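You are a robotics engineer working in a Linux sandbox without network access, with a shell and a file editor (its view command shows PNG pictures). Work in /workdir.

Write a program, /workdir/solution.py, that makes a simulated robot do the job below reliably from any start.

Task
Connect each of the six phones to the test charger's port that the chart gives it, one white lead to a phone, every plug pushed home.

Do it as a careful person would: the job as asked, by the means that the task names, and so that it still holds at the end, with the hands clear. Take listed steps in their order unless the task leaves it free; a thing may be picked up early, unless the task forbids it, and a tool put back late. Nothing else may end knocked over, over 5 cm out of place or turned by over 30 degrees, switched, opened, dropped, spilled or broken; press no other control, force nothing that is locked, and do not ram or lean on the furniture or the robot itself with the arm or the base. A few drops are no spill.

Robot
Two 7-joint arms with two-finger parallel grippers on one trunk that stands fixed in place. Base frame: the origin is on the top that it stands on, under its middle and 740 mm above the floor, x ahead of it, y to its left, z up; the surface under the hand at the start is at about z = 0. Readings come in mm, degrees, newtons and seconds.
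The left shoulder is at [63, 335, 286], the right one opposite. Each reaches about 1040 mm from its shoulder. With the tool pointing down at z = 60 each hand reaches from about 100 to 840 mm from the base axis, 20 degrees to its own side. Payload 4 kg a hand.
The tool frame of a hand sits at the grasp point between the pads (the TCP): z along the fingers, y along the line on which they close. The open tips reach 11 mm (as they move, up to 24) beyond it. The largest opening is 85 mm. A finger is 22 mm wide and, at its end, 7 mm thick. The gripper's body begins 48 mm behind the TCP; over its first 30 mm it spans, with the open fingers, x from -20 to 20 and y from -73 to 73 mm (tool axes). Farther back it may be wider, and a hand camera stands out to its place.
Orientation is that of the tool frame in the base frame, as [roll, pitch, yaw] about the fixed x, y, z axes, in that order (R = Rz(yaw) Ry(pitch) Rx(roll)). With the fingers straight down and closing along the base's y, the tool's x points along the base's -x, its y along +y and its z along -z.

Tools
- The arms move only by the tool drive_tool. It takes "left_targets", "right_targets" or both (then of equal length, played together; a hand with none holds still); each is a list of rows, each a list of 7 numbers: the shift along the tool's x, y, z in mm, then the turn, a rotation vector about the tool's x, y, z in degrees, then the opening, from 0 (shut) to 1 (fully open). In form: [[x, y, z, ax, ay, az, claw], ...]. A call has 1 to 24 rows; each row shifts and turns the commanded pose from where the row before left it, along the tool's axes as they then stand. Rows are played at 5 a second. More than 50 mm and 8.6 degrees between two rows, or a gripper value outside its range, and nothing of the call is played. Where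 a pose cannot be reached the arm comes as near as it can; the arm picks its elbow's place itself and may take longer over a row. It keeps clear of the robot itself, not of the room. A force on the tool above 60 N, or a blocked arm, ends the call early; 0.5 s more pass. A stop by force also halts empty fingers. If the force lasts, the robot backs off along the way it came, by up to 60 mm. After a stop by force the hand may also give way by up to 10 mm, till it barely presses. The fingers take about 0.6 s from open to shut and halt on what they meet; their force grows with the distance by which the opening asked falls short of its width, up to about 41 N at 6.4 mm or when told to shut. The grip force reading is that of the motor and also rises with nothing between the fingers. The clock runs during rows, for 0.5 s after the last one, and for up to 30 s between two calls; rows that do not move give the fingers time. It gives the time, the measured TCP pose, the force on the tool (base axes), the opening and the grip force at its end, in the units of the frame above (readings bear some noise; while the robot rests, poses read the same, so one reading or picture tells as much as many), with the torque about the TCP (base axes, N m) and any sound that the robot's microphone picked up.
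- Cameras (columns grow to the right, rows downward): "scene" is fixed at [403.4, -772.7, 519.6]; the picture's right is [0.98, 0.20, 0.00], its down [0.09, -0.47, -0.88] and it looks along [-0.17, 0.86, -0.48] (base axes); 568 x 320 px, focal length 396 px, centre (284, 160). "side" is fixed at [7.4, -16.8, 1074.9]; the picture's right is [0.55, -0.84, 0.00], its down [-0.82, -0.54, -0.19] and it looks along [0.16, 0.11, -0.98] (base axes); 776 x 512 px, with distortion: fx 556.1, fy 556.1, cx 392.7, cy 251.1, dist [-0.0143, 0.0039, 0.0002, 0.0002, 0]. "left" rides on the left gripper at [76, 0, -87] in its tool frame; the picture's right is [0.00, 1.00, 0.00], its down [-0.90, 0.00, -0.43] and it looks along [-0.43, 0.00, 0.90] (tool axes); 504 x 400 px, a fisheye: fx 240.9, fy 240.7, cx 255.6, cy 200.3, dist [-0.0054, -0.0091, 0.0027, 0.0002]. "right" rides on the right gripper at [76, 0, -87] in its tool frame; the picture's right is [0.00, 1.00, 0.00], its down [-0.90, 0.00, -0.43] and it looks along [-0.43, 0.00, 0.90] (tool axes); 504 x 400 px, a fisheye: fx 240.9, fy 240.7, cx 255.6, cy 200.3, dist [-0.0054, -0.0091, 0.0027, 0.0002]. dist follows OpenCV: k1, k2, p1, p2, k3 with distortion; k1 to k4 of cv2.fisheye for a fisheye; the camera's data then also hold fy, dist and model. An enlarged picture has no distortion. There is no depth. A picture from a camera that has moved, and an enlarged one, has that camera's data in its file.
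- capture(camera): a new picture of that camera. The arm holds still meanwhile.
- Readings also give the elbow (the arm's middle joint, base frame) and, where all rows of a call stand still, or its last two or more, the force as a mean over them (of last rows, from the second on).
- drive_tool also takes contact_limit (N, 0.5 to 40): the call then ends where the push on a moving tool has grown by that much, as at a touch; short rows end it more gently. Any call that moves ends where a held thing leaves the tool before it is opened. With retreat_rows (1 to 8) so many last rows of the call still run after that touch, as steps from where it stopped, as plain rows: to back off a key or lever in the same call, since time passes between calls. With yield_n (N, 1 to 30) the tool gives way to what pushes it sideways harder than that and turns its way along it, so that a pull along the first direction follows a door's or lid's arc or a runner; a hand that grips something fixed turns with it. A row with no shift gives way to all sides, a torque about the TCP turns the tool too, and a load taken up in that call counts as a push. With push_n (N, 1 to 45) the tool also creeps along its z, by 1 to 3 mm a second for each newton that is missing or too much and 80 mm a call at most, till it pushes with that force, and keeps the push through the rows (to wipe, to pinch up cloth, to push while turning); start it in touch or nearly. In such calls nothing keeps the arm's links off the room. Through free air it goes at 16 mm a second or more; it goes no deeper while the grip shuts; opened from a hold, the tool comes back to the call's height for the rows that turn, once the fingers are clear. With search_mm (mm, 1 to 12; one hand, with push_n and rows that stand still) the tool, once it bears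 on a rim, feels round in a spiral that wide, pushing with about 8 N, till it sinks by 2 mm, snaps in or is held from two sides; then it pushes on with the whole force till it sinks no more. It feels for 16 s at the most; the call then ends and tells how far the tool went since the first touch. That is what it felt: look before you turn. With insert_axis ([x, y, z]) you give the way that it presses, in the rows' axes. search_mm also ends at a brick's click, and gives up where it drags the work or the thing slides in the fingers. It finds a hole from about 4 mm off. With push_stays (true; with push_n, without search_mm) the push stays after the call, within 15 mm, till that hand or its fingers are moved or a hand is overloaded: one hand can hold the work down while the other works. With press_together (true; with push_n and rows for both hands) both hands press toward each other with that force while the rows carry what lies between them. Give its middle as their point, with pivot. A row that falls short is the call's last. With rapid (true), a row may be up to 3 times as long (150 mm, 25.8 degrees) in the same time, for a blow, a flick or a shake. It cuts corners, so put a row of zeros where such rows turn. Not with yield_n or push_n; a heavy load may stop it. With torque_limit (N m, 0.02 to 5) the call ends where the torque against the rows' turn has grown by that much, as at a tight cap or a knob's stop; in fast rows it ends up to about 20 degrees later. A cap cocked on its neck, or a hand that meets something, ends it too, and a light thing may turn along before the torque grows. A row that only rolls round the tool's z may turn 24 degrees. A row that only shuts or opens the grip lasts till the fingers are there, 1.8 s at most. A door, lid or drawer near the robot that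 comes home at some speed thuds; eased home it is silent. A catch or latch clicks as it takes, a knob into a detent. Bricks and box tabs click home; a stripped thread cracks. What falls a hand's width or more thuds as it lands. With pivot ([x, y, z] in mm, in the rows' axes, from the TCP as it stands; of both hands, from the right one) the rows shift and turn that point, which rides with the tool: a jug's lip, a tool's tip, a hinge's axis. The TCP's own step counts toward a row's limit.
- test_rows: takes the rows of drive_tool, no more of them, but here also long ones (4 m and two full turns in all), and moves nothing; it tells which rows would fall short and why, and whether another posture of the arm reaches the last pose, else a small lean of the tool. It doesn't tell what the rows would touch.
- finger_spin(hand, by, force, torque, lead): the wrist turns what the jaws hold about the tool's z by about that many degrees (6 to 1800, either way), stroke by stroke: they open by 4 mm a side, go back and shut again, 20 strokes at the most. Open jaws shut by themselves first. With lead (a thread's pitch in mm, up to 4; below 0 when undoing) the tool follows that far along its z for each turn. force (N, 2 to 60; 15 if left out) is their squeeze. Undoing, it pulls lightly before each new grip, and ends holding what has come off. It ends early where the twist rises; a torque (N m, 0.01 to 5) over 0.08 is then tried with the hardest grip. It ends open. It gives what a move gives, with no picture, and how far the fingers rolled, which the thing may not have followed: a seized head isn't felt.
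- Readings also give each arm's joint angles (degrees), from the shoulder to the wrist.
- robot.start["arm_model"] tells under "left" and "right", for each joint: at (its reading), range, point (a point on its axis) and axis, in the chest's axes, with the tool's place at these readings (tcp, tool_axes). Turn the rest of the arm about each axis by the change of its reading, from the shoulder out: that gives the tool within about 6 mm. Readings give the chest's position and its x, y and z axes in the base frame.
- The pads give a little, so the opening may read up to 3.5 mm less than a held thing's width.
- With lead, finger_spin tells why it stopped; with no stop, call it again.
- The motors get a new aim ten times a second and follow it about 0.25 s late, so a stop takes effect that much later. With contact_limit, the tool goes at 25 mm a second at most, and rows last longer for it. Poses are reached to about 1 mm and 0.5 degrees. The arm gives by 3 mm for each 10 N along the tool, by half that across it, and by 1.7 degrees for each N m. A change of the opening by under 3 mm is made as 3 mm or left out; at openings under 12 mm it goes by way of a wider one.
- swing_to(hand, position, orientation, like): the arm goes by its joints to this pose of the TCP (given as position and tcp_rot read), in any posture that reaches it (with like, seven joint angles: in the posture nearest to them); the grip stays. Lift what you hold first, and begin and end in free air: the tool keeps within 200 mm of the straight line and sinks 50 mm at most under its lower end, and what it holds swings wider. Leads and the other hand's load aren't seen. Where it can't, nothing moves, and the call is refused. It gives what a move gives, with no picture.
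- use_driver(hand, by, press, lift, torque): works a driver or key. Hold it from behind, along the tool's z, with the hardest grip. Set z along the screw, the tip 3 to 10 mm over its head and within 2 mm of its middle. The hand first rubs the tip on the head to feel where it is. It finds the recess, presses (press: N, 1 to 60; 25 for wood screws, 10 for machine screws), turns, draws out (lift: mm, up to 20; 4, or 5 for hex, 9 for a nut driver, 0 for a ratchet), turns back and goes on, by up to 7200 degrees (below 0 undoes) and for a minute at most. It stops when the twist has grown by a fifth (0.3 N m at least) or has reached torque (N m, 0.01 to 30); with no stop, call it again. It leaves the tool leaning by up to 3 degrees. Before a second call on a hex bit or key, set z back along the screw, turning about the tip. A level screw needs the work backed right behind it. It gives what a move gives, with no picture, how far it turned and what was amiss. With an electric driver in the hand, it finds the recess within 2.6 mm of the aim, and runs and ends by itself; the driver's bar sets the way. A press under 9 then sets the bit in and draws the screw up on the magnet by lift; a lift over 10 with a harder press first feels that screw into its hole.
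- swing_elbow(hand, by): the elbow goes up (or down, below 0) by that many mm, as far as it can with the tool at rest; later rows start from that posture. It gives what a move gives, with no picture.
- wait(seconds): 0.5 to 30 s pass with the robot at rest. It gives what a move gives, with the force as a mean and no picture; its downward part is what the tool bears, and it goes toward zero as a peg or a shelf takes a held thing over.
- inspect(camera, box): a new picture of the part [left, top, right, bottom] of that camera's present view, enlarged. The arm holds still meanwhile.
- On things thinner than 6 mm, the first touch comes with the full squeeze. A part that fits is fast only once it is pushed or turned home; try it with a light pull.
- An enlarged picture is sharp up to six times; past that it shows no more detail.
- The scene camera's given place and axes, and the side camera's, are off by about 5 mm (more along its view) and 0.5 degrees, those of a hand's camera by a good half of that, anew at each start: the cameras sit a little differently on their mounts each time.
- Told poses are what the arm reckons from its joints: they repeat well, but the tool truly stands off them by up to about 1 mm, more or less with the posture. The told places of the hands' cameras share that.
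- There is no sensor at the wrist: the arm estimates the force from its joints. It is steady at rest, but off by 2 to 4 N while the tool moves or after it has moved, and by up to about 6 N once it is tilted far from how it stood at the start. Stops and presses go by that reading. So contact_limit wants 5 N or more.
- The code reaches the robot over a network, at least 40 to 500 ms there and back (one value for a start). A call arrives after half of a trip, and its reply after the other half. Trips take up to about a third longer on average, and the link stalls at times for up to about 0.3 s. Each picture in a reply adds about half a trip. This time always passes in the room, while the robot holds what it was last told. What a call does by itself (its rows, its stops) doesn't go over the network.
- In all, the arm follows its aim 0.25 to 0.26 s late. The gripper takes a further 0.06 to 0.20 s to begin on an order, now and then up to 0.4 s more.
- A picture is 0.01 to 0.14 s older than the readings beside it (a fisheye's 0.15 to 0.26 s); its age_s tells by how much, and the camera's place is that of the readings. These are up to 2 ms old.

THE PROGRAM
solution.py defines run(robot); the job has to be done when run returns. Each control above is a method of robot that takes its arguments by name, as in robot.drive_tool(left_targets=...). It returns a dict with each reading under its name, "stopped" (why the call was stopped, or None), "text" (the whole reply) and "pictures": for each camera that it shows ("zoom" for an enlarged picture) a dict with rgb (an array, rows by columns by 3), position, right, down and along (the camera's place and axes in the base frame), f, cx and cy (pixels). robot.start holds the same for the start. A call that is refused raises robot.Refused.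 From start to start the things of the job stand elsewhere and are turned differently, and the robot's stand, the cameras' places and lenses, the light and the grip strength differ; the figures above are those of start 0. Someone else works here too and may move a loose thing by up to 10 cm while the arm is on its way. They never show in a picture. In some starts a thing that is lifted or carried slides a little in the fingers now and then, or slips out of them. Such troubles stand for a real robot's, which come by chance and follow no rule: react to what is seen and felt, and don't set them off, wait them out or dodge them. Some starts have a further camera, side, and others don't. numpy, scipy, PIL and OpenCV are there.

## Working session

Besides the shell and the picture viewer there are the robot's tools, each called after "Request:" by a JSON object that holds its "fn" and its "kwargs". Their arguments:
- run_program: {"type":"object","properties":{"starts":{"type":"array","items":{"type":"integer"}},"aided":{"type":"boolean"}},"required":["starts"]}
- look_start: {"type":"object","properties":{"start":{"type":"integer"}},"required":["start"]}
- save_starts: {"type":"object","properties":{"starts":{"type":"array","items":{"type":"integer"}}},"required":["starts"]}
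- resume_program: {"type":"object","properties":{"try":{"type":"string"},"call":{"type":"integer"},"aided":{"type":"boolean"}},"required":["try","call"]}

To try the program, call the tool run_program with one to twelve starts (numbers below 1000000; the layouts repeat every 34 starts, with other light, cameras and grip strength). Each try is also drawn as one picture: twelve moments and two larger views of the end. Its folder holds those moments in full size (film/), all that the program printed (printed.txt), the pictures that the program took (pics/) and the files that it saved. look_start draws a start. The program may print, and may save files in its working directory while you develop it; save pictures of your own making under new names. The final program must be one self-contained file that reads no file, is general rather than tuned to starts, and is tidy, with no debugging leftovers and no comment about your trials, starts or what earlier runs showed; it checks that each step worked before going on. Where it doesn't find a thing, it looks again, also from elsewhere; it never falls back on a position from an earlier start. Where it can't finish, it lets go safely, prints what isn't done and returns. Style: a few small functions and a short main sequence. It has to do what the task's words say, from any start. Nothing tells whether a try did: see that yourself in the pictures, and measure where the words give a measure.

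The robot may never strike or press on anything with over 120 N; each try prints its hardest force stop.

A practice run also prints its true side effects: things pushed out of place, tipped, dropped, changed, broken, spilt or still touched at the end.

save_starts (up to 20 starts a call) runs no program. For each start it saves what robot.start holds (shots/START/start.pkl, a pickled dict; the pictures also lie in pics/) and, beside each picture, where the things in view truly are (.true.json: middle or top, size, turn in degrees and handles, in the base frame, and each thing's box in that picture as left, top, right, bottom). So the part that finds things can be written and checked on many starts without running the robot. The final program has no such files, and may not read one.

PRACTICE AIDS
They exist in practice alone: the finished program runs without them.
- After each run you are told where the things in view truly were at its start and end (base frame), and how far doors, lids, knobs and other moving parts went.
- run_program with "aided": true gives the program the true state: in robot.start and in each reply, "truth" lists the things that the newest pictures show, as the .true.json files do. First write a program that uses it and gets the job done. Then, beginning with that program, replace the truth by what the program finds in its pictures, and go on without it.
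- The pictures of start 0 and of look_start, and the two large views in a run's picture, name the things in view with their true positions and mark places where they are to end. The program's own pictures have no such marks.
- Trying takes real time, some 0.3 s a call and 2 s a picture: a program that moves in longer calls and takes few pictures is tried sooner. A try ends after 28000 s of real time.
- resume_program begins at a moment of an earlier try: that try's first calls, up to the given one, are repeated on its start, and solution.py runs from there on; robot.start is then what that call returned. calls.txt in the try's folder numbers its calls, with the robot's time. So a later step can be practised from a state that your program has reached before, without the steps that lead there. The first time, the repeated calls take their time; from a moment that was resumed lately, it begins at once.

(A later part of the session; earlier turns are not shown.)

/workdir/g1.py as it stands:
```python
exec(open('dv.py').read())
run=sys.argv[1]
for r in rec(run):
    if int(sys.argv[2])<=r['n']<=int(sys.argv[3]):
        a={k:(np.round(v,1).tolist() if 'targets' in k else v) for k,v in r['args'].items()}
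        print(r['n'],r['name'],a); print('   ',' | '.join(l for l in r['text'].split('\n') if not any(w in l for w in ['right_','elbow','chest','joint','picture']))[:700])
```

```bash
cd /workdir && cat src/20_view.py
```

```text
# ---------------------------------------------------------------- pictures

class View:
    """A hand camera's picture, sampled at points of the base frame."""

    def __init__(self, picture, camera):
        self.picture, self.position, self.axes = picture, camera[:3, 3], camera[:3, :3]
        self.colour = np.log(picture["rgb"].astype(np.float32) + 8)
        self.soft, self.grey = cv2.GaussianBlur(self.colour, (0, 0), 1), self.colour.mean(2)
        self.white = self.colour[..., 0] - self.colour[..., 2] + 0.3 * self.grey  # as against the blue table

    def pixel(self, points):
        picture = self.picture
        x, y, z = np.moveaxis((points - self.position) @ self.axes, -1, 0)
        if picture.get("model") == "fisheye":
            radius = np.hypot(x, y) + 1e-9
            angle = np.arctan2(radius, z)
            scale = angle * np.polyval([*picture["dist"][::-1], 1], angle ** 2) / radius
        else:
            scale = 1 / np.maximum(z, 1e-3)
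        return np.stack([picture["cx"] + picture["f"] * x * scale,
                         picture["cy"] + picture.get("fy", picture["f"]) * y * scale], -1)

    def sample(self, image, points):
        """The image's values at a two-dimensional array of points."""
        return cv2.remap(image, self.pixel(points).astype(np.float32), None, cv2.INTER_LINEAR,
                         borderMode=cv2.BORDER_REPLICATE)

    def reader(self, image, plane=np.eye(4)):
        """A function that reads the image at a thing's points, for many places (x, y, turn) of it on a plane."""
        def read(places, points):
            x, y, turn = places.T[:, :, None]
            flat = x + 1j * y + np.exp(1j * np.radians(turn)) * (points[:, 0] + 1j * points[:, 1])
            spots = np.stack(np.broadcast_arrays(flat.real, flat.imag, points[:, 2]), -1)
            return self.sample(image, spots @ plane[:3, :3].T + plane[:3, 3])
        return read


def in_parts(score, trials):
    return np.concatenate([score(part) for part in np.array_split(trials, len(trials) // 4000 + 1)])


def best_fit(score, guess, spans, counts):
    """The parameters near a guess that score highest, by ever finer grids, and their score."""
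    guess, spans, counts = (np.array(value, float) for value in (guess, spans, counts))
    for _ in range(4):
        trials = guess + grid(*(np.linspace(-span, span, 2 * int(count) + 1) for span, count in zip(spans, counts)))
        scores = in_parts(score, trials)
        guess, spans, counts = trials[scores.argmax()], spans / np.maximum(counts, 1), np.minimum(counts, 3)
    return guess, scores.max()


def contrast(first, second, enough=0.5):
    return np.minimum(np.linalg.norm(first - second, axis=-1), enough).mean(1)


def find_phones(view):
    """The place of the row of phones, how well it fits, and the phones' colours from left to right."""
    read = view.reader(view.colour)

    def score(places):
        face = lambda across, height: read(places, grid([-4.5], PHONES + across, [height + 1.5]))
        middle = face(0, 125)
        edges = sum(contrast(middle, face(*spot)) for spot in ((38, 125), (-38, 125), (0, 158), (0, 84), (0, 101)))
        flaws = sum(contrast(middle, face(*spot)) for spot in ((27, 125), (-27, 125), (15, 138), (0, 70), (0, 50)))
        return edges - flaws

    place, fit = best_fit(score, [450, 200, 0], [90, 300, 6], [18, 75, 2])
    return place, fit, np.median(read(place[None], grid([-4.5], PHONES, range(114, 136, 3))).reshape(6, -1, 3), 1)


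def find_chart(view, phones):
    """How well the chart behind the phones fits, and its colours from port 1 on."""
    read = view.reader(view.colour)

    def row(places, across, height):
        return read(places, grid([0.62 * height], COLUMNS + across, [154 + height]))

    def score(places):
        middle, paper = row(places, 0, 0), np.maximum(row(places, 21, 0), row(places, -21, 0))
        words = np.mean([paper - row(places, across, -30) for across in (-12, -4, 4, 12)], (0, 3))
        flaws = sum(contrast(middle, row(places, *spot)) for spot in ((8, 13), (-8, 13), (8, -13), (-8, -13)))
        return 2 * contrast(middle, paper) + 2 * np.minimum(words.min(1), 0.2) - flaws - contrast(paper, row(places, 0, -50))

    place, fit = best_fit(score, phones + [135, 0, 0], [50, 110, 9], [12, 28, 5])
    return fit, np.median([row(place[None], across, height)[0] for across in (-5, 5) for height in (-10, 0, 10)], 0)


def find_charger(view, guess):
    """The place of the charger's row of ports, and how well it fits."""
    read = view.reader(view.grey)

    def score(places):
        def darker(ahead, across):
            return np.minimum(light - read(places, grid(ahead, across, [CHARGER_TOP])), 0.4).mean(1)

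        blank = read(places, grid([-28, 0, 14], np.r_[PORTS + 21, -126], [CHARGER_TOP]))
        light = blank.mean(1, keepdims=True)
        return (darker([0], PORTS) + darker([-22], PORTS) + darker([-39], PORTS) + darker([37], PORTS)
                + darker([-15, 15], [-141, 141]) - 4 * blank.std(1))

    return best_fit(score, guess, [70, 100, 21], [23, 25, 10])


def pair_up(chart, phones):
    """For each port, the number from the left of the phone that has its colour."""
    chart, phones = (colours - colours.mean(0) for colours in (chart, phones))
    return linear_sum_assignment(((chart[:, None] - phones) ** 2).sum(2))[1]


def camera_error(view, tool):
    """How far a hand's camera stands off its told place (tool axes), from the light strips on its open fingers."""
    grey, length = cv2.GaussianBlur(np.exp(view.grey), (0, 0), 0.7), np.arange(-22, 0, 3)

    def score(errors):
        def level(across, along):
            points = grid([11], np.r_[across, np.negative(across)], along) - errors[:, None]
            return view.sample(grey, points @ tool[:3, :3].T + tool[:3, 3]).mean(1)

        return sum(np.maximum(edge, 0) ** 0.5 for step in (0.4, 1.2) for edge in (
            level([44.5 + step], length) - level([44.5 - step], length),
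            level([49.5 - step], length) - level([49.5 + step], length),
            level([46, 47, 48], [-25 + 2 * step]) - level([46, 47, 48], [-25 - 2 * step]))) / level([44, 47, 50], length) ** 0.5

    return best_fit(score, [0, 0, 0], [8, 7, 10], [12, 10, 10])


def pattern(first, last, half_width, enough):
    """Points round a white thing that lies on the table along x, the brightness expected at them, and the least fit."""
    points = grid(np.arange(first, last + 1, 2), np.arange(-11, 12, 2), [0])
    shape = np.clip((half_width(points[:, 0]) - abs(points[:, 1])) / 2 + 0.5, 0, 1)
    return points, unit(shape - shape.mean()), enough


PLUG = pattern(-31, 27, lambda x: np.select([x > end for end in (19, 12, -12, -19)], [-1, 4.33, 6.5, 2.7], 1.75), 0.77)
CORD = pattern(-15, 15, lambda x: 1.75, 0.6)


def find_lying(view, thing, *ranges):
    """Plugs or pieces of cord on the table within ranges of x and y, as rows of x, y and turn; the clearest first."""
    read, (points, shape, enough) = view.reader(view.white, shift(z=4)), thing

    def score(places):
        seen = read(places, points)
        return seen @ shape / np.sqrt(seen.var(1) * len(shape) + 0.3)

    xs, ys = (np.arange(low, high, 2) for low, high in ranges)
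    image = read(grid(xs, [0], [0]), grid([0], ys, [0]))
    blobs = cv2.GaussianBlur(image, (0, 0), 2) - cv2.GaussianBlur(image, (0, 0), 6)
    peaks = np.flatnonzero((blobs == cv2.dilate(blobs, np.ones((13, 13)))) & (blobs > 0.06))
    spots = grid(xs, ys, [90])[peaks[np.argsort(-blobs.flat[peaks])][:36]]
    spans, found = [8, 8, 180 if thing is PLUG else 85], []
    for place, fit in sorted((best_fit(score, spot, spans, [3, 3, 15]) for spot in spots), key=lambda best: -best[1]):
        if fit > enough and all(np.linalg.norm(place[:2] - other[:2]) > 10 for other in found):
            found.append(place)
    return found


def find_socket(view, socket, span):
    """The pose of the socket near a guess, and how well it fits: a dark slot in a lighter rim."""
    read = view.reader(cv2.GaussianBlur(view.grey, (0, 0), 1), socket)
    length, ends = np.linspace(-3.6, 3.6, 5), [-0.7, 0.7]

    def score(places):
        level = lambda across, along: read(places, grid(across, along, [0])).mean(1)
        sides = [level([sign * 2.05], length) - level([sign * 1.2], length) for sign in (-1, 1)]
        sides += [level(ends, [sign * 5.0]) - level(ends, [sign * 4.1]) for sign in (-1, 1)]
        return np.mean(sides, 0) + np.min(sides, 0)

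    (x, y, _), fit = best_fit(score, [0, 0, 0], [span, span, 0], [4 * span, 4 * span, 0])
    return socket @ shift(x, y), fit


def plug_edges(eyes):
    """For eyes in a plug's frame: points on its edges, the way out across each, and how many of their faces show."""
    across = unit(np.cross(eyes, [0, 0, 1]))[:, None] * [[1], [-1]]
    lines = [np.sign(across) * [2.2, 4.7, 0] + 1.8 * across + [0, 0, z] for z in range(-11, 12, 3)]
    lines += [radius * across + [0, 0, z] for z, radius in ((-16, 2.6), (-18.5, 2.3), (-22, 1.75))]
    points, outs, faces = [*lines], [across] * len(lines), [np.ones((len(eyes), 2 * len(lines)))]
    rim = np.vstack([grid([-4, 4], [-4, -1.5, 1.5, 4], [0]), grid([-1.5, 1.5], [-6.5, 6.5], [0]),
                     grid([-3.5, 3.5], [-6, 6], [0])])
    sides = unit(np.sign(rim) * (abs(rim) > [3, 5, 0]))
    for end in np.array([[0, 0, -1], [0, 0, 1]]):
        rays = eyes[:, None] - rim - 12 * end
        out = unit(np.cross(rays, np.cross(sides, end)))
        points.append(eyes[:, None] - rays)
        outs.append(out * np.sign((out * (sides + end)).sum(2, keepdims=True)))
        faces.append(1 * (rays @ end > 0) + ((rays * sides).sum(2) > 0))
    return np.hstack(points), np.hstack(outs), np.hstack(faces)


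def plug_fit(view, places, axes, step):
    """How well a picture shows a plug's edges, give or take a step, for many poses of it."""
    points, outs, faces = plug_edges(((view.position - places)[:, None] @ axes)[:, 0])
    inner, outer = (view.sample(view.soft, places[:, None] + (points + side * outs) @ axes.swapaxes(1, 2))
                    for side in (-step, step))
    whiter = np.tanh((inner - outer) @ [11, 1, -9]) * (faces == 1)
    strength = np.tanh(5 * np.linalg.norm(inner - outer, axis=2)) * (faces > 0)
    return (whiter.sum(1) / (faces == 1).sum(1) + strength.sum(1) / (faces > 0).sum(1)) / 2


def locate_plug(views, frame, spans, twist=0, count=8000, held=True):
    """The offsets of a plug in the air from a frame (see `moved`), within spans, and how well they fit."""
    def score(offsets):
        places = offsets[:, :3] @ frame[:3, :3].T + frame[:3, 3]
        axes = frame[:3, :3] @ Rotation.from_euler("XYZ", offsets[:, 3:], degrees=True).as_matrix()
        slip = abs(offsets) @ [0, 0, 0.02, 0, 0.004, 0]  # a held plug has most likely stayed as it was taken
        return np.mean([plug_fit(view, places, axes, step) for view in views], 0) - held * slip

    random, middle = np.random.default_rng(0), np.array([0, 0, 0, 0, 0, twist])
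    trials = random.uniform(middle - spans, middle + spans, (count, 6))
    for step, kept in zip(np.geomspace(2.5, 0.35, 12), np.geomspace(200, 10, 12).astype(int)):
        fits = in_parts(score, trials)
        best = np.argsort(-fits)[:kept]
        first, second, third = trials[random.choice(best, (3, 1000))]
        stray = random.normal(size=(1000, 6)) * step * [0.4, 0.4, 0.4, 1.5, 1.5, 3]
        stray += (second - third) * random.uniform(0, 0.7, (1000, 1)) ** 2
        trials = np.vstack([trials[best], np.clip(first + stray, middle - spans, middle + spans)])
    return trials[0], fits.max()


def run_up(view, plug, ahead):
    """The way from a grip on a lying plug to where the table ahead of it is bare enough for the fingers to land."""
    runs, read = np.arange(0, 54 - ahead, 12), view.reader(view.white, shift(z=4))
    soles = [grid(np.arange(-12, 13, 2) + ahead + run, [-18, -15, -12, 12, 15, 18], [0]) for run in runs]
    seen = np.array([read(plug[None, :3], sole)[0] for sole in soles])
    clutter = np.percentile(abs(seen - np.median(seen)), 92, axis=1)
    return turn("Z", plug[2])[:3, 0] * runs[np.argmin(clutter + runs / 150)]


def find_held(view, tool, guess):
    """The pose in the tool of a plug that is held from behind, as deep as a guess; by the edges of its body and tip."""
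    read, depth = view.reader(view.soft, tool @ turn("X", 90)), guess[2, 3]

    def score(trials):
        places = np.c_[trials[:, 0], np.full(len(trials), depth), trials[:, 1]]

        def edge(out, along, across):
            inner, outer = (read(places, grid([out + side], [along], [-across, across])) for side in (-0.3, 0.3))
            return contrast(inner, outer, 0.3)

        flaws = np.sort([edge(4, along, 3) for along in np.arange(-9, 10)], 0)[-2:].sum(0)
        return (edge(1.2, 18.2, 3) - edge(1.2, 18.2, 5.2) + edge(4, 11.7, 3) + edge(4, 11.3, 5.2) + 2 * edge(4, -11.7, 3)
                - flaws - ((trials[:, 0] - guess[0, 3]) / 20) ** 2 - (trials[:, 1] / 40) ** 2)

    (x, lean), fit = best_fit(score, [0, 0], [9, 20], [45, 20])
    note("held", depth, x, -lean, fit)
    return shift(x, 0, depth) @ turn("Y", -lean)
```

```bash
cd /workdir && cat src/30_arm.py src/40_robot.py; cat dev_tail.py; cat build.py; cat lg2.sh; cat g5.py
```

```text
# ---------------------------------------------------------------- postures

UPPER_ARM, FOREARM, HAND = 421, 314.5, 309.5
SHOULDER = {LEFT: np.array([60, 335, 286]), RIGHT: np.array([60, -335, 286])}
SENSE = {LEFT: np.array([-1, 1, 1, 1, 1, 1, 1]), RIGHT: np.array([1, 1, -1, 1, -1, 1, -1])}
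JOINT_LIMITS = np.array([175, 126, 175, 145, 175, 117, 175])
JOINT_MARGINS = np.array([10, 10, 10, 2, 10, 6, 10])
# Balls (x, y, z, radius) in the tool frame that enclose the wrist, the hand and its camera.
HAND_BALLS = np.array([[0, 0, -255, 47], [0, 0, -200, 47], [0, 0, -150, 47], [0, 0, -105, 45], [-30, 0, -100, 27],
                       [50, 0, -98, 27], [78, 0, -98, 27], [0, 45, -68, 20], [0, -45, -68, 20], [0, 0, -25, 22],
                       [0, 12, 5, 12], [0, -12, 5, 12]])


def chain(side, joints):
    """For postures in rows: the joints' places and axes, and the tool's place and axes."""
    place, axes = np.tile(SHOULDER[side], (len(joints), 1)), np.tile(np.eye(3), (len(joints), 1, 1))
    places, hinges = [], []
    for joint, length in enumerate((0, 0, UPPER_ARM, 0, FOREARM, 0, HAND)):
        hinge = np.eye(3)[2 - joint % 2] * SENSE[side][joint]
        places.append(place)
        hinges.append(axes @ hinge)
        axes = axes @ Rotation.from_rotvec(joints[:, joint, None] * hinge, degrees=True).as_matrix()
        place = place + length * axes[:, :, 2]
    return np.stack(places, 1), np.stack(hinges, 1), place, axes * [-1, -1, 1]


def postures(side, goal):
    """Joint angles that put the tool at a pose, for all the places of the elbow."""
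    wrist = goal[:3, 3] - HAND * goal[:3, 2] - SHOULDER[side]
    reach = np.linalg.norm(wrist)
    if not UPPER_ARM - FOREARM < reach < UPPER_ARM + FOREARM:
        return np.zeros((0, 7))
    along = (UPPER_ARM ** 2 + reach ** 2 - FOREARM ** 2) / (2 * reach)
    up = np.cross(np.cross(wrist, [0, 0, 1]), wrist)
    up *= np.sqrt(UPPER_ARM ** 2 - along ** 2) / np.linalg.norm(up)
    swivels = Rotation.from_rotvec(np.outer(np.arange(-88, 90, 5), wrist / reach), degrees=True)
    upper = (wrist * along / reach + swivels.apply(up)) / UPPER_ARM
    lower = (wrist - upper * UPPER_ARM) / FOREARM
    bend = np.arccos(upper[0] @ lower[0])
    hinge = np.cross(upper, lower) / np.sin(bend)
    frames = [Rotation.from_matrix(np.stack([np.cross(hinge, link), hinge, link], -1)) for link in (upper, lower)]
    last = frames[1].inv() * Rotation.from_matrix(goal[:3, :3] * [-1, -1, 1])
    angles = np.degrees(np.c_[frames[0].as_euler("ZYZ"), np.full(len(upper), bend), last.as_euler("ZYZ")])
    for first in (0, 4):
        flipped = angles.copy()
        flipped[:, first:first + 3] = angles[:, first:first + 3] * [1, -1, 1] + [180, 0, 180]
        angles = np.vstack([angles, flipped])
    angles = (angles * SENSE[side] + 180) % 360 - 180
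    return angles[(abs(angles) < JOINT_LIMITS - JOINT_MARGINS).all(1)]


def follow(side, joints, goal):
    """Where postures come to when the tool takes a short step to a pose, moving the joints least."""
    for _ in range(3):
        places, hinges, place, axes = chain(side, joints)
        error = np.c_[goal[:3, 3] - place, 1000 * Rotation.from_matrix(goal[:3, :3] @ axes.swapaxes(1, 2)).as_rotvec()]
        rates = np.concatenate([np.cross(hinges, place[:, None] - places), 1000 * hinges], 2)
        change = rates @ np.linalg.solve(rates.swapaxes(1, 2) @ rates + 10 * np.eye(6), error[..., None])
        joints = joints + np.degrees(change[..., 0])
    return joints, (np.linalg.norm(error, axis=1) < 3) & (abs(joints) < JOINT_LIMITS - JOINT_MARGINS).all(1)


def balls(side, joints):
    """For postures in rows, the middles of balls that enclose the arm; and their radii."""
    places, _, place, axes = chain(side, joints)
    links = [places[:, a] + (places[:, b] - places[:, a]) * part for a, b in ((0, 3), (3, 5)) for part in np.arange(2, 9) / 8]
    hand = place[:, None] + HAND_BALLS[:, :3] @ axes.swapaxes(1, 2)
    return np.concatenate([np.stack(links, 1), hand], 1), np.r_[[52] * 7, [47] * 7, HAND_BALLS[:, 3]]


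def base(side):
    return np.linspace(SHOULDER[side] * [1, 1, 0], SHOULDER[side], 6)


def furniture(phones, ports):
    """Boxes (lowest corner, highest corner) that the arms have to keep out of."""
    (x, y), far = phones[:2], 3000
    return np.array([
        [[-far, -far, -far], [far, far, -20]],  # table
        [[-far, y + 475, -far], [far, far, far]],  # left wall
        [[-far, -far, -far], [-190, far, far]],  # behind the robot
        [[x + 270, -far, -far], [far, far, far]],  # front wall
        [[x + 80, y - 280, 0], [far, y + 280, 150]], [[x + 150, y - 280, 0], [far, y + 280, 275]],  # chart
        [[x + 20, -far, 0], [far, y - 280, 130]],  # bottles and cards
        [[x - 255, y - 660, 0], [x + 20, y - 410, 33]],  # caddy
        [[x - 6, y - 235, 0], [x + 6, y + 235, PHONE_TOP]], [[x - 18, y - 245, 0], [x + 18, y + 245, 45]],  # rack
        [[-100, -28, 0], [85, 28, 75]], [[-100, -30, 0], [10, 30, 1100]],  # the camera's pole
        *([port - [35, 31, CHARGER_TOP], port + [35, 31, 0]] for port in ports)])


def arch(port, phone):
    """The box round a finished cord, which rises from its sockets and bows to the left."""
    return [np.minimum(port, phone) - [60, 30, CHARGER_TOP], np.maximum(port, phone) + [40, 90, 90]]


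def box_gaps(boxes, middles, radii):
    outside = np.maximum(boxes[:, 0] - middles[:, :, None], middles[:, :, None] - boxes[:, 1])
    return np.linalg.norm(np.maximum(outside, 0), axis=3).min(2, initial=np.inf) - radii


class Planner:
    """Finds ways for an arm: out of the furniture, off the other arm's balls, and as far as can be clear of arches."""

    def __init__(self, side, joints, boxes, arches, others, farthest):
        self.side, self.joints, self.farthest = side, joints, farthest
        self.boxes, self.arches, self.others = boxes, arches, others

    def gaps(self, joints):
        middles, radii = balls(self.side, joints)
        apart = np.linalg.norm(middles[:, :, None] - self.others[:, :3], axis=3) - self.others[:, 3]
        trunk = np.concatenate([middles[:, :4], np.tile(base(self.side), (len(joints), 1, 1))], 1)
        own = np.linalg.norm(middles[:, -12:, None] - trunk[:, None], axis=3).min(2) - 50 - radii[-12:]
        return np.c_[own, box_gaps(self.boxes, middles, radii), apart.min(2) - radii]

    def snarl(self, joints):
        return crowding(np.maximum(box_gaps(self.arches, *balls(self.side, joints)), 0))

    def starts(self, goals, starts=None):
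        """Postures for the first goal from which the tool can go straight on through the rest, and their costs."""
        starts = ends = postures(self.side, goals[0]) if starts is None else starts
        costs = np.zeros((len(starts), 2))
        for step in steps(goals[0], goals):
            if not len(starts):
                break
            ends, reached = follow(self.side, ends, step)
            gaps = self.gaps(ends)[:, :-8]  # the hands themselves may meet
            strain = 2 * np.maximum(abs(ends) - JOINT_LIMITS + 25, 0).sum(1)
            costs = np.maximum(costs, np.c_[crowding(gaps) + strain, self.snarl(ends)])
            starts, ends, costs = (part[reached & (gaps.min(1) > 0)] for part in (starts, ends, costs))
        return starts, costs.sum(1)

    def swing_costs(self, vias, ends, room):
        """The costs of swings by the joints through one posture to another, for those in rows that leave enough room."""
        here, there = chain(self.side, self.joints[None])[2], chain(self.side, ends)[2]
        costs, closest = 0, np.minimum(np.minimum(self.gaps(self.joints[None]), self.gaps(ends)) - 3, room)
        for part in np.linspace(0.05, 0.95, 19):
            between = vias + (self.joints - vias) * max(1 - 2 * part, 0) + (ends - vias) * max(2 * part - 1, 0)
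            tools, gaps = chain(self.side, between)[2], self.gaps(between)
            astray = np.linalg.norm(tools - here - (there - here) * part, axis=1)
            sunk = np.maximum(np.minimum(here, there) - tools, 0)[:, 2]
            beyond = np.maximum(tools[:, 0] - self.farthest, 0)
            costs += crowding(gaps) + self.snarl(between) + (astray / 40) ** 2 + (sunk / 15) ** 2 + (beyond / 8) ** 2
            costs[(gaps < closest)[:, :-8].any(1)] = np.inf
        return costs / 8 + (abs(vias - self.joints).max(1) + abs(ends - vias).max(1)) / 5

    def route(self, goals, attempt):
        """Postures to swing through to the first goal, or none; later attempts take more and more of a detour."""
        ends, costs = self.starts(goals)
        if not len(ends):
            return []
        costs += abs(ends[:, 0:6:2]).sum(1) / 4 - chain(self.side, ends)[0][:, 3, 2] / 5
        random, order = np.random.default_rng(attempt), np.argsort(costs + abs(ends - self.joints).max(1) / 5)
        tried = np.r_[order[:0 if attempt else 60], random.choice(order[:20 * attempt + 20], 250)]
        detours = random.normal(size=(len(tried), 7)) * np.r_[[0] * (len(tried) - 250), np.linspace(5 * attempt + 5, 45, 250)][:, None]
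        vias = np.clip((self.joints + ends[tried]) / 2 + detours, 3 - JOINT_LIMITS, JOINT_LIMITS - 3)
        costs = costs[tried] + self.swing_costs(vias, ends[tried], 25 - 7 * attempt) + 15 * detours.any(1)
        best = costs.argmin()
        if np.isinf(costs[best]):
            return []
        if detours[best].any():
            return self.stages(self.joints, vias[best]) + self.stages(vias[best], ends[tried[best]])
        return self.stages(self.joints, ends[tried[best]])

    def stages(self, start, end):
        """Cuts a swing into parts, each of which keeps the tool near a straight line."""
        tools = chain(self.side, np.linspace(start, end, 13))[2]
        astray = np.linalg.norm(tools - np.linspace(tools[0], tools[-1], 13), axis=1).max()
        if astray < 160 and tools[:, 2].min() > tools[[0, -1], 2].min() - 35:
            return [end]
        return self.stages(start, (start + end) / 2) + self.stages((start + end) / 2, end)


def crowding(gaps):
    return 60 * np.exp(-gaps / 20).sum(1)


def obstacle(side, joints):
    """Balls (x, y, z, radius) that enclose an arm: six for its base, then the rest."""
    middles, radii = balls(side, joints[None])
    return np.c_[np.vstack([base(side), middles[0]]), np.r_[[48] * 6, radii]]


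def within_reach(side, goal):
    """The goal, with the hand leaning out from the shoulder if it is far away."""
    wrist = goal[:3, 3] - HAND * goal[:3, 2] - SHOULDER[side]
    bearing, lean = np.degrees(np.arctan2(wrist[1], wrist[0])), np.clip((np.linalg.norm(wrist) - 600) / 5, 0, 30)
    return shift(*goal[:3, 3]) @ turn("ZYZ", bearing, -lean, -bearing) @ shift(*-goal[:3, 3]) @ goal


# ---------------------------------------------------------------- the robot

PARKED = {LEFT: pose(520, 335, 520, 0, 45), RIGHT: pose(420, -335, 420, 0, 20)}
LANE = 265  # the x of the free strip before the charger, where the hands meet
WIDE, THICK, TIP = 13, 8, 7  # a plug's body, and the length of its tip
ANY = 2000  # farther than any move
AJAR = 0.4  # an opening that leaves some room on either side of a plug


class Trouble(Exception):
    """A step did not work."""


class Bench:
    """The robot, its newest readings, and what it has found and done on the bench."""

    def __init__(self, robot):
        self.robot, self.readings = robot, robot.start
        self.left, self.right = Arm(self, LEFT), Arm(self, RIGHT)
        self.arms = {LEFT: self.left, RIGHT: self.right}
        self.phones = np.array([400, max(self.left.tool[1, 3] - 380, 0), 0])  # as near as the walls can be
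        self.charger = self.pairs = None
        self.plugged = [0] * 6  # for each port, how many plugs of its lead are home
        self.lying = []  # the plugs that were last seen on the table
        self.missed = []  # those that the fingers have failed to get
        self.sounds = []  # a plug goes home with a snap, and comes out with a pop

    def call(self, control, may_stop=False, **arguments):
        reply = getattr(self.robot, control)(**arguments)
        self.sounds += re.findall(r"\b(snap|pop)\b", reply["text"].partition("heard:")[2])
        if "left_position" in reply:
            self.readings = reply
        if reply["stopped"] and not may_stop:
            raise Trouble(reply["stopped"])
        return reply

    def port(self, number):
        x, y, yaw = self.charger
        return shift(x, y, CHARGER_TOP) @ turn("Z", yaw) @ shift(y=PORTS[number])

    def phone(self, port):
        x, y, yaw = self.phones
        return shift(x, y, PHONE_TOP) @ turn("Z", yaw) @ shift(y=PHONES[self.pairs[port]])

    def boxes(self):
        ports = [] if self.charger is None else [self.port(number)[:3, 3] for number in range(6)]
        arches = [arch(ports[port], self.phone(port)[:3, 3]) for port in range(6) if self.plugged[port] == 2]
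        plugs = [self.phone(port)[:3, 3] + [[-5, -8, 0], [5, 8, 45]] for port in range(6) if self.plugged[port] == 2]
        return np.array([*furniture(self.phones, ports), *plugs]), np.reshape(arches, (-1, 2, 3))


class Arm:
    """An arm with its hand and camera."""

    def __init__(self, bench, side):
        self.bench, self.side, self.claw = bench, side, 1.0
        self.grip = np.eye(4)  # the pose in the tool of the plug that it holds
        camera = np.eye(4)
        camera[:3] = np.column_stack([bench.readings["pictures"][side][key] for key in ("right", "down", "along", "position")])
        self.mount = np.linalg.solve(self.tool, camera)

    def read(self, name):
        return np.array(self.bench.readings[f"{self.side}_{name}"])

    @property
    def other(self):
        return self.bench.left if self.side == RIGHT else self.bench.right

    @property
    def tool(self):
        return shift(*self.read("position")) @ turn("xyz", *self.read("tcp_rot"))

    @property
    def holds(self):
        return self.claw == 0 and THICK - 1.5 < self.read("opening") < WIDE + 4

    @property
    def across(self):
        """Across which of a plug's sizes the fingers are shut, if they lie flat on its body."""
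        opening = self.read("opening")
        return WIDE if -1.1 < opening - WIDE < 0.7 else THICK if -1.1 < opening - THICK < 0.1 else None

    def drive(self, *goals, stride=40, **options):
        """Goes through the goals in straight lines; returns whether it was stopped on the way."""
        path = steps(self.tool, goals, stride)
        moves = [np.linalg.solve(start, end) for start, end in zip([self.tool] + path, path)]
        rows = [[*move[:3, 3].tolist(), *Rotation.from_matrix(move[:3, :3]).as_rotvec(degrees=True).tolist(), self.claw]
                for move in moves]
        return any(self.bench.call("drive_tool", **{f"{self.side}_targets": rows[first:first + 24]}, **options)["stopped"]
                   for first in range(0, len(rows), 24))

    def set_claw(self, claw):
        if claw != self.claw:
            self.claw = claw
            self.drive(self.tool, self.tool)

    def planner(self, alone=False):
        """A planner for the arm; a lead that hangs from its hand is kept away from the phones."""
        others = obstacle(self.other.side, self.other.read("joint angles"))[:6 if alone else None]
        return Planner(self.side, self.read("joint angles"), *self.bench.boxes(), others, LANE + 35 if self.holds else np.inf)

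    def can_drive(self, *goals):
        return len(self.planner().starts([self.tool, *goals], self.read("joint angles")[None])[0]) > 0

    def swing(self, joints, goal=None):
        """Swings to a posture; in two halves, if the robot finds no way for the whole."""
        _, _, (place,), (axes,) = chain(self.side, joints[None])
        if goal is not None:
            place, axes = goal[:3, 3], goal[:3, :3]
        try:
            self.bench.call("swing_to", hand=self.side, position=place.tolist(), like=joints.tolist(),
                            orientation=Rotation.from_matrix(axes).as_euler("xyz", degrees=True).tolist())
        except self.bench.robot.Refused:
            if abs(joints - self.read("joint angles")).max() < 25:
                raise
            self.swing((joints + self.read("joint angles")) / 2)
            self.swing(joints, goal)

    def go(self, *goals, near=90):
        """Goes to the first goal, in a posture from which the rest can be reached in straight lines.

        A goal that is near is itself reached in a straight line, if that can be done.
        """
        if len(steps(self.tool, goals[:1], 15)) <= near / 15 and self.can_drive(*goals):
            return self.drive(goals[0])
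        for attempt in range(4):
            route = self.planner().route(goals, attempt)
            with suppress(self.bench.robot.Refused):
                for joints in route:
                    self.swing(joints, goals[0] if joints is route[-1] else None)
                if route:
                    return
        raise Trouble(f"the {self.side} arm has no way to {goals[0][:3, 3].round()}")

    def park(self):
        if not np.allclose(self.tool, PARKED[self.side], atol=5):
            self.go(PARKED[self.side])

    def grasp(self, flat=False):
        """Shuts the fingers on a plug, flat on two of its faces if that is asked for; else opens them and backs off."""
        self.set_claw(0)
        note("closed", self.side, self.read("opening"))
        if not self.holds or flat and not self.across:
            self.let_go(60)
            raise Trouble(f"the {self.side} hand did not get the plug")

    def let_go(self, back):
        self.set_claw(AJAR)
        self.drive(self.tool @ shift(z=-back))

    def look(self, box=None):
        reply = self.bench.call("inspect", camera=self.side, box=box) if box else self.bench.call("capture", camera=self.side)
        return View(reply["pictures"]["zoom" if box else self.side], self.tool @ self.mount)


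# ---- dev only
import traceback, pickle, time, os
np.set_printoptions(precision=1, suppress=True, linewidth=200)
LOG = open('log.txt', 'w', buffering=1); CLOCK = [0, 0]; T0 = time.time(); REC = []
def fmt(a):
    if isinstance(a, (float, np.floating)): return f'{a:.2f}'
    if isinstance(a, np.ndarray): return '[' + ' '.join(f'{v:.1f}' if abs(v) > 1.5 else f'{v:.2f}' for v in a.ravel()) + ']'
    if isinstance(a, (list, tuple)): return '(' + ' '.join(map(fmt, a)) + ')'
    return str(a)
def note(*a): LOG.write(f'{CLOCK[1]:3d} {CLOCK[0]:5.0f} ' + ' '.join(map(fmt, a)) + '\n')
def print(*a): pass
def snap(arm):
    if SNAPS: arm.look([206, 180, 306, 280])
def overview(bench):
    if SNAPS and 'side' in bench.robot.start['pictures']: bench.robot.capture(camera='side')
class Proxy:
    def __init__(s, r): s.r = r; s.start = r.start; s.Refused = r.Refused
    def __getattr__(s, name):
        def f(**k):
            CLOCK[1] += 1
            try: r = getattr(s.r, name)(**k)
            except s.Refused as e:
                note('  REFUSED', name, str(e)[:60], *([np.array(REC[-1][k['hand']+'_joint angles']) if REC and 'left_position' in REC[-1] else '', np.array(k['like']), np.array(k['position'])] if 'like' in k else [])); CLOCK[1] -= 1; raise
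            CLOCK[0] = r.get('clock', CLOCK[0])
            REC.append(dict(n=CLOCK[1], name=name, args=k, real=time.time() - T0, **{a: b for a, b in r.items() if a not in ('pictures', 'arm_model')}))
            heard = [l for l in r['text'].split('\n') if 'heard' in l]
            if r['stopped'] and not ('contact_limit' in k or 'push_n' in k) or heard: note('  !', name, r['stopped'] if 'push_n' not in k else '', *heard)
            if name == 'swing_to':
                d = abs(np.array(r[k['hand'] + '_joint angles']) - k['like']).max()
                if d > 30: note('  swing off like', d, np.array(k['like']), np.array(r[k['hand'] + '_joint angles']))
            if CLOCK[1] % 10 == 0: pickle.dump(REC, open('rec.pkl', 'wb'))
            return r
        return f
def save_state(bench, tag):
    pickle.dump(dict(phones=bench.phones, charger=bench.charger, pairs=bench.pairs, mounts=(bench.left.mount, bench.right.mount)), open('state.pkl', 'wb'))
def resumed(robot, path, claws=(0, 0)):
    st = pickle.load(open(path, 'rb'))
    robot.start = dict(robot.start, pictures=pickle.load(open('/workdir/shots/0/start.pkl', 'rb'))['pictures'])
    b = Bench(robot); b.phones, b.charger, b.pairs = st['phones'], st['charger'], st['pairs']
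    b.left.mount, b.right.mount = st['mounts']; b.left.claw, b.right.claw = claws
    return b
_run = run
def run(robot):
    p = Proxy(robot)
    try: (DEV or _run)(p)
    except Exception: note(traceback.format_exc(limit=-4))
    note('END real', time.time() - T0); pickle.dump(REC, open('rec.pkl', 'wb'))
import sys,glob,re
code=''.join(open(f).read() for f in sorted(glob.glob('/workdir/src/*.py')))
if sys.argv[1]=='final':
    code=''.join(l for l in code.splitlines(True) if not re.match(r'\s*(note|snap|overview)\(',l))
else:
    code+=f'\nSNAPS={"nosnap" not in sys.argv};DEV=None\n'+open('/workdir/dev_tail.py').read()
    for a in sys.argv[2:]:
        if a.endswith('.py'): code+=open(a).read()
compile(code,'s','exec');open('/workdir/solution.py','w').write(code);print(len(code.splitlines()),'lines')
# lg2.sh run from to : log without the routine lines
grep -v -E "^    |^  File|Traceback|^$" /workdir/runs/$1/log.txt | awk -v a=${2:-0} -v b=${3:-99999} '$1>=a && $1<=b' | grep -v -E " (held|socket|touch|pushed|charger|calibrate|survey) [\[0-9]" | sed 's/; the commanded pose is now the measured one//; s/stopped in row/row/; s/<run_path>.//; s/drive_tool //; s/  */ /g' | cut -c1-${4:-140}
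exec(open('dv.py').read())
exec(open('d4.py').read().split("if __name__")[0].split('\n',1)[1])
def note(*a): pass
def benchat(run,n):
    R=rec(run);st=pickle.load(open(f'runs/{run}/state.pkl','rb'))
    last=[r for r in R if r['n']<=n and 'left_position' in r][-1]
    class Rb: start=dict(last,pictures=pickle.load(open('shots/0/start.pkl','rb'))['pictures'])
    b=Bench(Rb);b.phones,b.charger,b.pairs=st['phones'],st['charger'],st['pairs']
    for m,l in logn(run,'plug_charger'):
        if m<n and '--- ' in l: b.plugged[int(l.split()[3])-1]=2
    return b
if __name__=='__main__':
  fs=[];labs=[]
  for run,n,k in [('024_start2',574,5),('024_start7',588,5),('026_start13',488,6),('026_start19',644,6)]:
    b=benchat(run,n);V=shots(run,lambda r:r['name']=='capture' and n-40<=r['n']<=n)[-k:];y0=b.phones[1]
    im=cv2.resize(ortho(V,y0)[...,::-1],None,fx=1.5,fy=1.5)
    seen=[lying(b,v,300,CORD) for v in V]
    cords=[c for f,s in combinations(seen,2) for c in f if any(alike(c,o,15,20) for o in s)]
    px=lambda c:(int(y0+480-c[1]),int(520-c[0]))
    for s in seen:
        for c in s: cv2.circle(im,px(c),2,(0,200,255),-1)
    planners={side:arm.planner(alone=True) for side,arm in b.arms.items()}
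    u=[]
    for c in cords:
        if not any(c is o for o in u): u.append(c)
    for c in u:
        cv2.circle(im,px(c),5,(0,0,255),1)
        cost=min(min(planners[s.side].starts(pick_path(c,s))[1],default=np.inf)+s.penalty-900 for s in DRAGGING if s.skew==0 and abs(s.tilt)<30)
        cv2.putText(im,f'{cost:.0f}',(px(c)[0]+5,px(c)[1]),0,0.35,(0,0,160),1)
    cv2.imwrite(f'v/o{len(fs)}.png',im);fs.append(f'v/o{len(fs)}.png');labs.append(run)
  mont(fs,'v/m.png',2,1000,580,labs)
```

```bash
cd /workdir && python3 build.py final && ./lg2.sh 027_start13 400 470 200; python3 g1.py 027_start13 422 427 | cut -c1-420
```

```text
1231 lines
401 902 ! heard: snap
407 918 --- 6 take_lead
420 968 plugs 3 ([215.0 121.0 238.0] [236.0 116.0 247.0])
424 986 pick [235.9 116.2 247.3] ([233.8 115.6 246.4]) (0 right 14 0 0 0) [-0.00 -0.00 0.00]
426 990 ! row 3 (right hand): the force on the tool passed its limit at 60 N (the readings are from after the stop)
426 990 TROUBLE 6 take_lead row 3 (right hand): the force on the tool passed its limit at 60 N (the readings are from after the stop)
430 996 --- 6 take_lead
442 1035 plugs 3 ([238.0 116.0 244.0] [220.0 120.0 234.0])
446 1051 pick [219.5 119.5 234.4] ([217.7 116.6 234.4]) (0 right 14 0 0 0) [-7.0 -9.8 0.00]
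449 1058 closed right [13.1]
450 1063 --- 6 pass_first_plug
455 1076 held by right [13.1] [-2.9 -0.17 -2.3 -0.75 -2.3 0.00] 0.66
458 1080 closed left [12.9]
460 1083 --- 6 catch_second_plug
470 1113 hanging at [2.0 -3.1 -1.34 0.16 0.40 -0.18] 0.84
422 swing_to {'hand': 'right', 'position': [265.0, -16.68304035629204, 404.3], 'like': [50.192063017666555, 8.871688475904563, -8.625528097861633, 79.06956889580164, 1.3262868843790159, 92.156937317793, 8.667337581042034], 'orientation': [180.0, 0.0, 67.33333333333339]}
    clock: 983.2 | left_position: [519.5, 335.5, 519.4] | left_tcp_rot: [179.9, -44.9, -0.1] | left_contact_force: [0.3, 0.9, -1.3] | left_ft_torque: [-0.03, -0.01, -0.11] | left_opening: 85.1 | left_grasp_force: 0.0 | head pan, tilt: [18.7, 65.4]
423 drive_tool {'right_targets': [[12.2, -9.8, 35.0, 0.0, 0.0, -0.0, 0.4], [12.2, -9.8, 35.0, -0.0, 0.0, -0.0, 0.4], [12.2, -9.8, 35.0, 0.0, 0.0, -0.0, 0.4], [12.2, -9.8, 35.0, -0.0, 0.0, -0.0, 0.4], [12.2, -9.8, 35.0, 0.0, 0.0, -0.0, 0.4], [12.2, -9.8, 35.0, 0.0, 0.0, -0.0, 0.4], [12.2, -9.8, 35.0, -0.0, 0.0, -0.0, 0.4], [12.2, -9.8, 35.0, -0.0, 0.0, -0.0, 0.4], [-0.0, -0.0, 40.0, 0.0, -0.0, -0.0, 0.4]]}
    clock: 985.8 | left_position: [519.5, 335.6, 519.4] | left_tcp_rot: [179.9, -44.9, -0.1] | left_contact_force: [0.3, 0.8, -1.2] | left_ft_torque: [-0.03, -0.01, -0.1] | left_opening: 85.1 | left_grasp_force: 0.0 | head pan, tilt: [18.7, 65.4]
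424 capture {'camera': 'right'}
    taken
425 drive_tool {'right_targets': [[-0.6, -0.6, 22.4, 0.0, 0.1, 0.4, 0.3], [-0.7, -0.6, 22.4, 0.0, 0.1, 0.4, 0.3]]}
    clock: 988.3 | left_position: [519.5, 335.5, 519.4] | left_tcp_rot: [179.9, -44.9, -0.1] | left_contact_force: [0.3, 0.8, -1.2] | left_ft_torque: [-0.03, 0.0, -0.11] | left_opening: 85.1 | left_grasp_force: 0.2 | head pan, tilt: [18.7, 65.4]
426 drive_tool {'right_targets': [[-0.2, -0.1, 7.4, -0.0, -0.0, 0.1, 0.3], [-0.2, -0.1, 7.4, -0.0, -0.0, 0.1, 0.3], [0.0, 0.0, -0.0, 0.0, 0.0, -0.0, 0.3]]}
    clock: 989.8 | left_position: [519.5, 335.5, 519.4] | left_tcp_rot: [179.9, -44.9, -0.1] | left_contact_force: [-0.1, 0.9, -1.3] | left_ft_torque: [-0.15, -0.04, -0.17] | left_opening: 85.1 | left_grasp_force: 0.1 | head pan, tilt: [18.7, 65.4] | stops so far: 1, the hardest at 60 N | stopped in row 3 (right hand): the force on the tool passed its limit at 60 N (the readings are from after the stop); the commande
427 wait {'seconds': 1}
    clock: 991.4 | left_position: [519.5, 335.5, 519.5] | left_tcp_rot: [179.9, -44.9, -0.1] | left_contact_force: [-0.1, 0.8, -1.3] | left_mean force: [-0.1, 0.86, -1.32] | left_ft_torque: [-0.14, -0.04, -0.15] | left_opening: 85.1 | left_grasp_force: 0.1 | head pan, tilt: [18.7, 65.4] | stops so far: 1, the hardest at 60 N
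```

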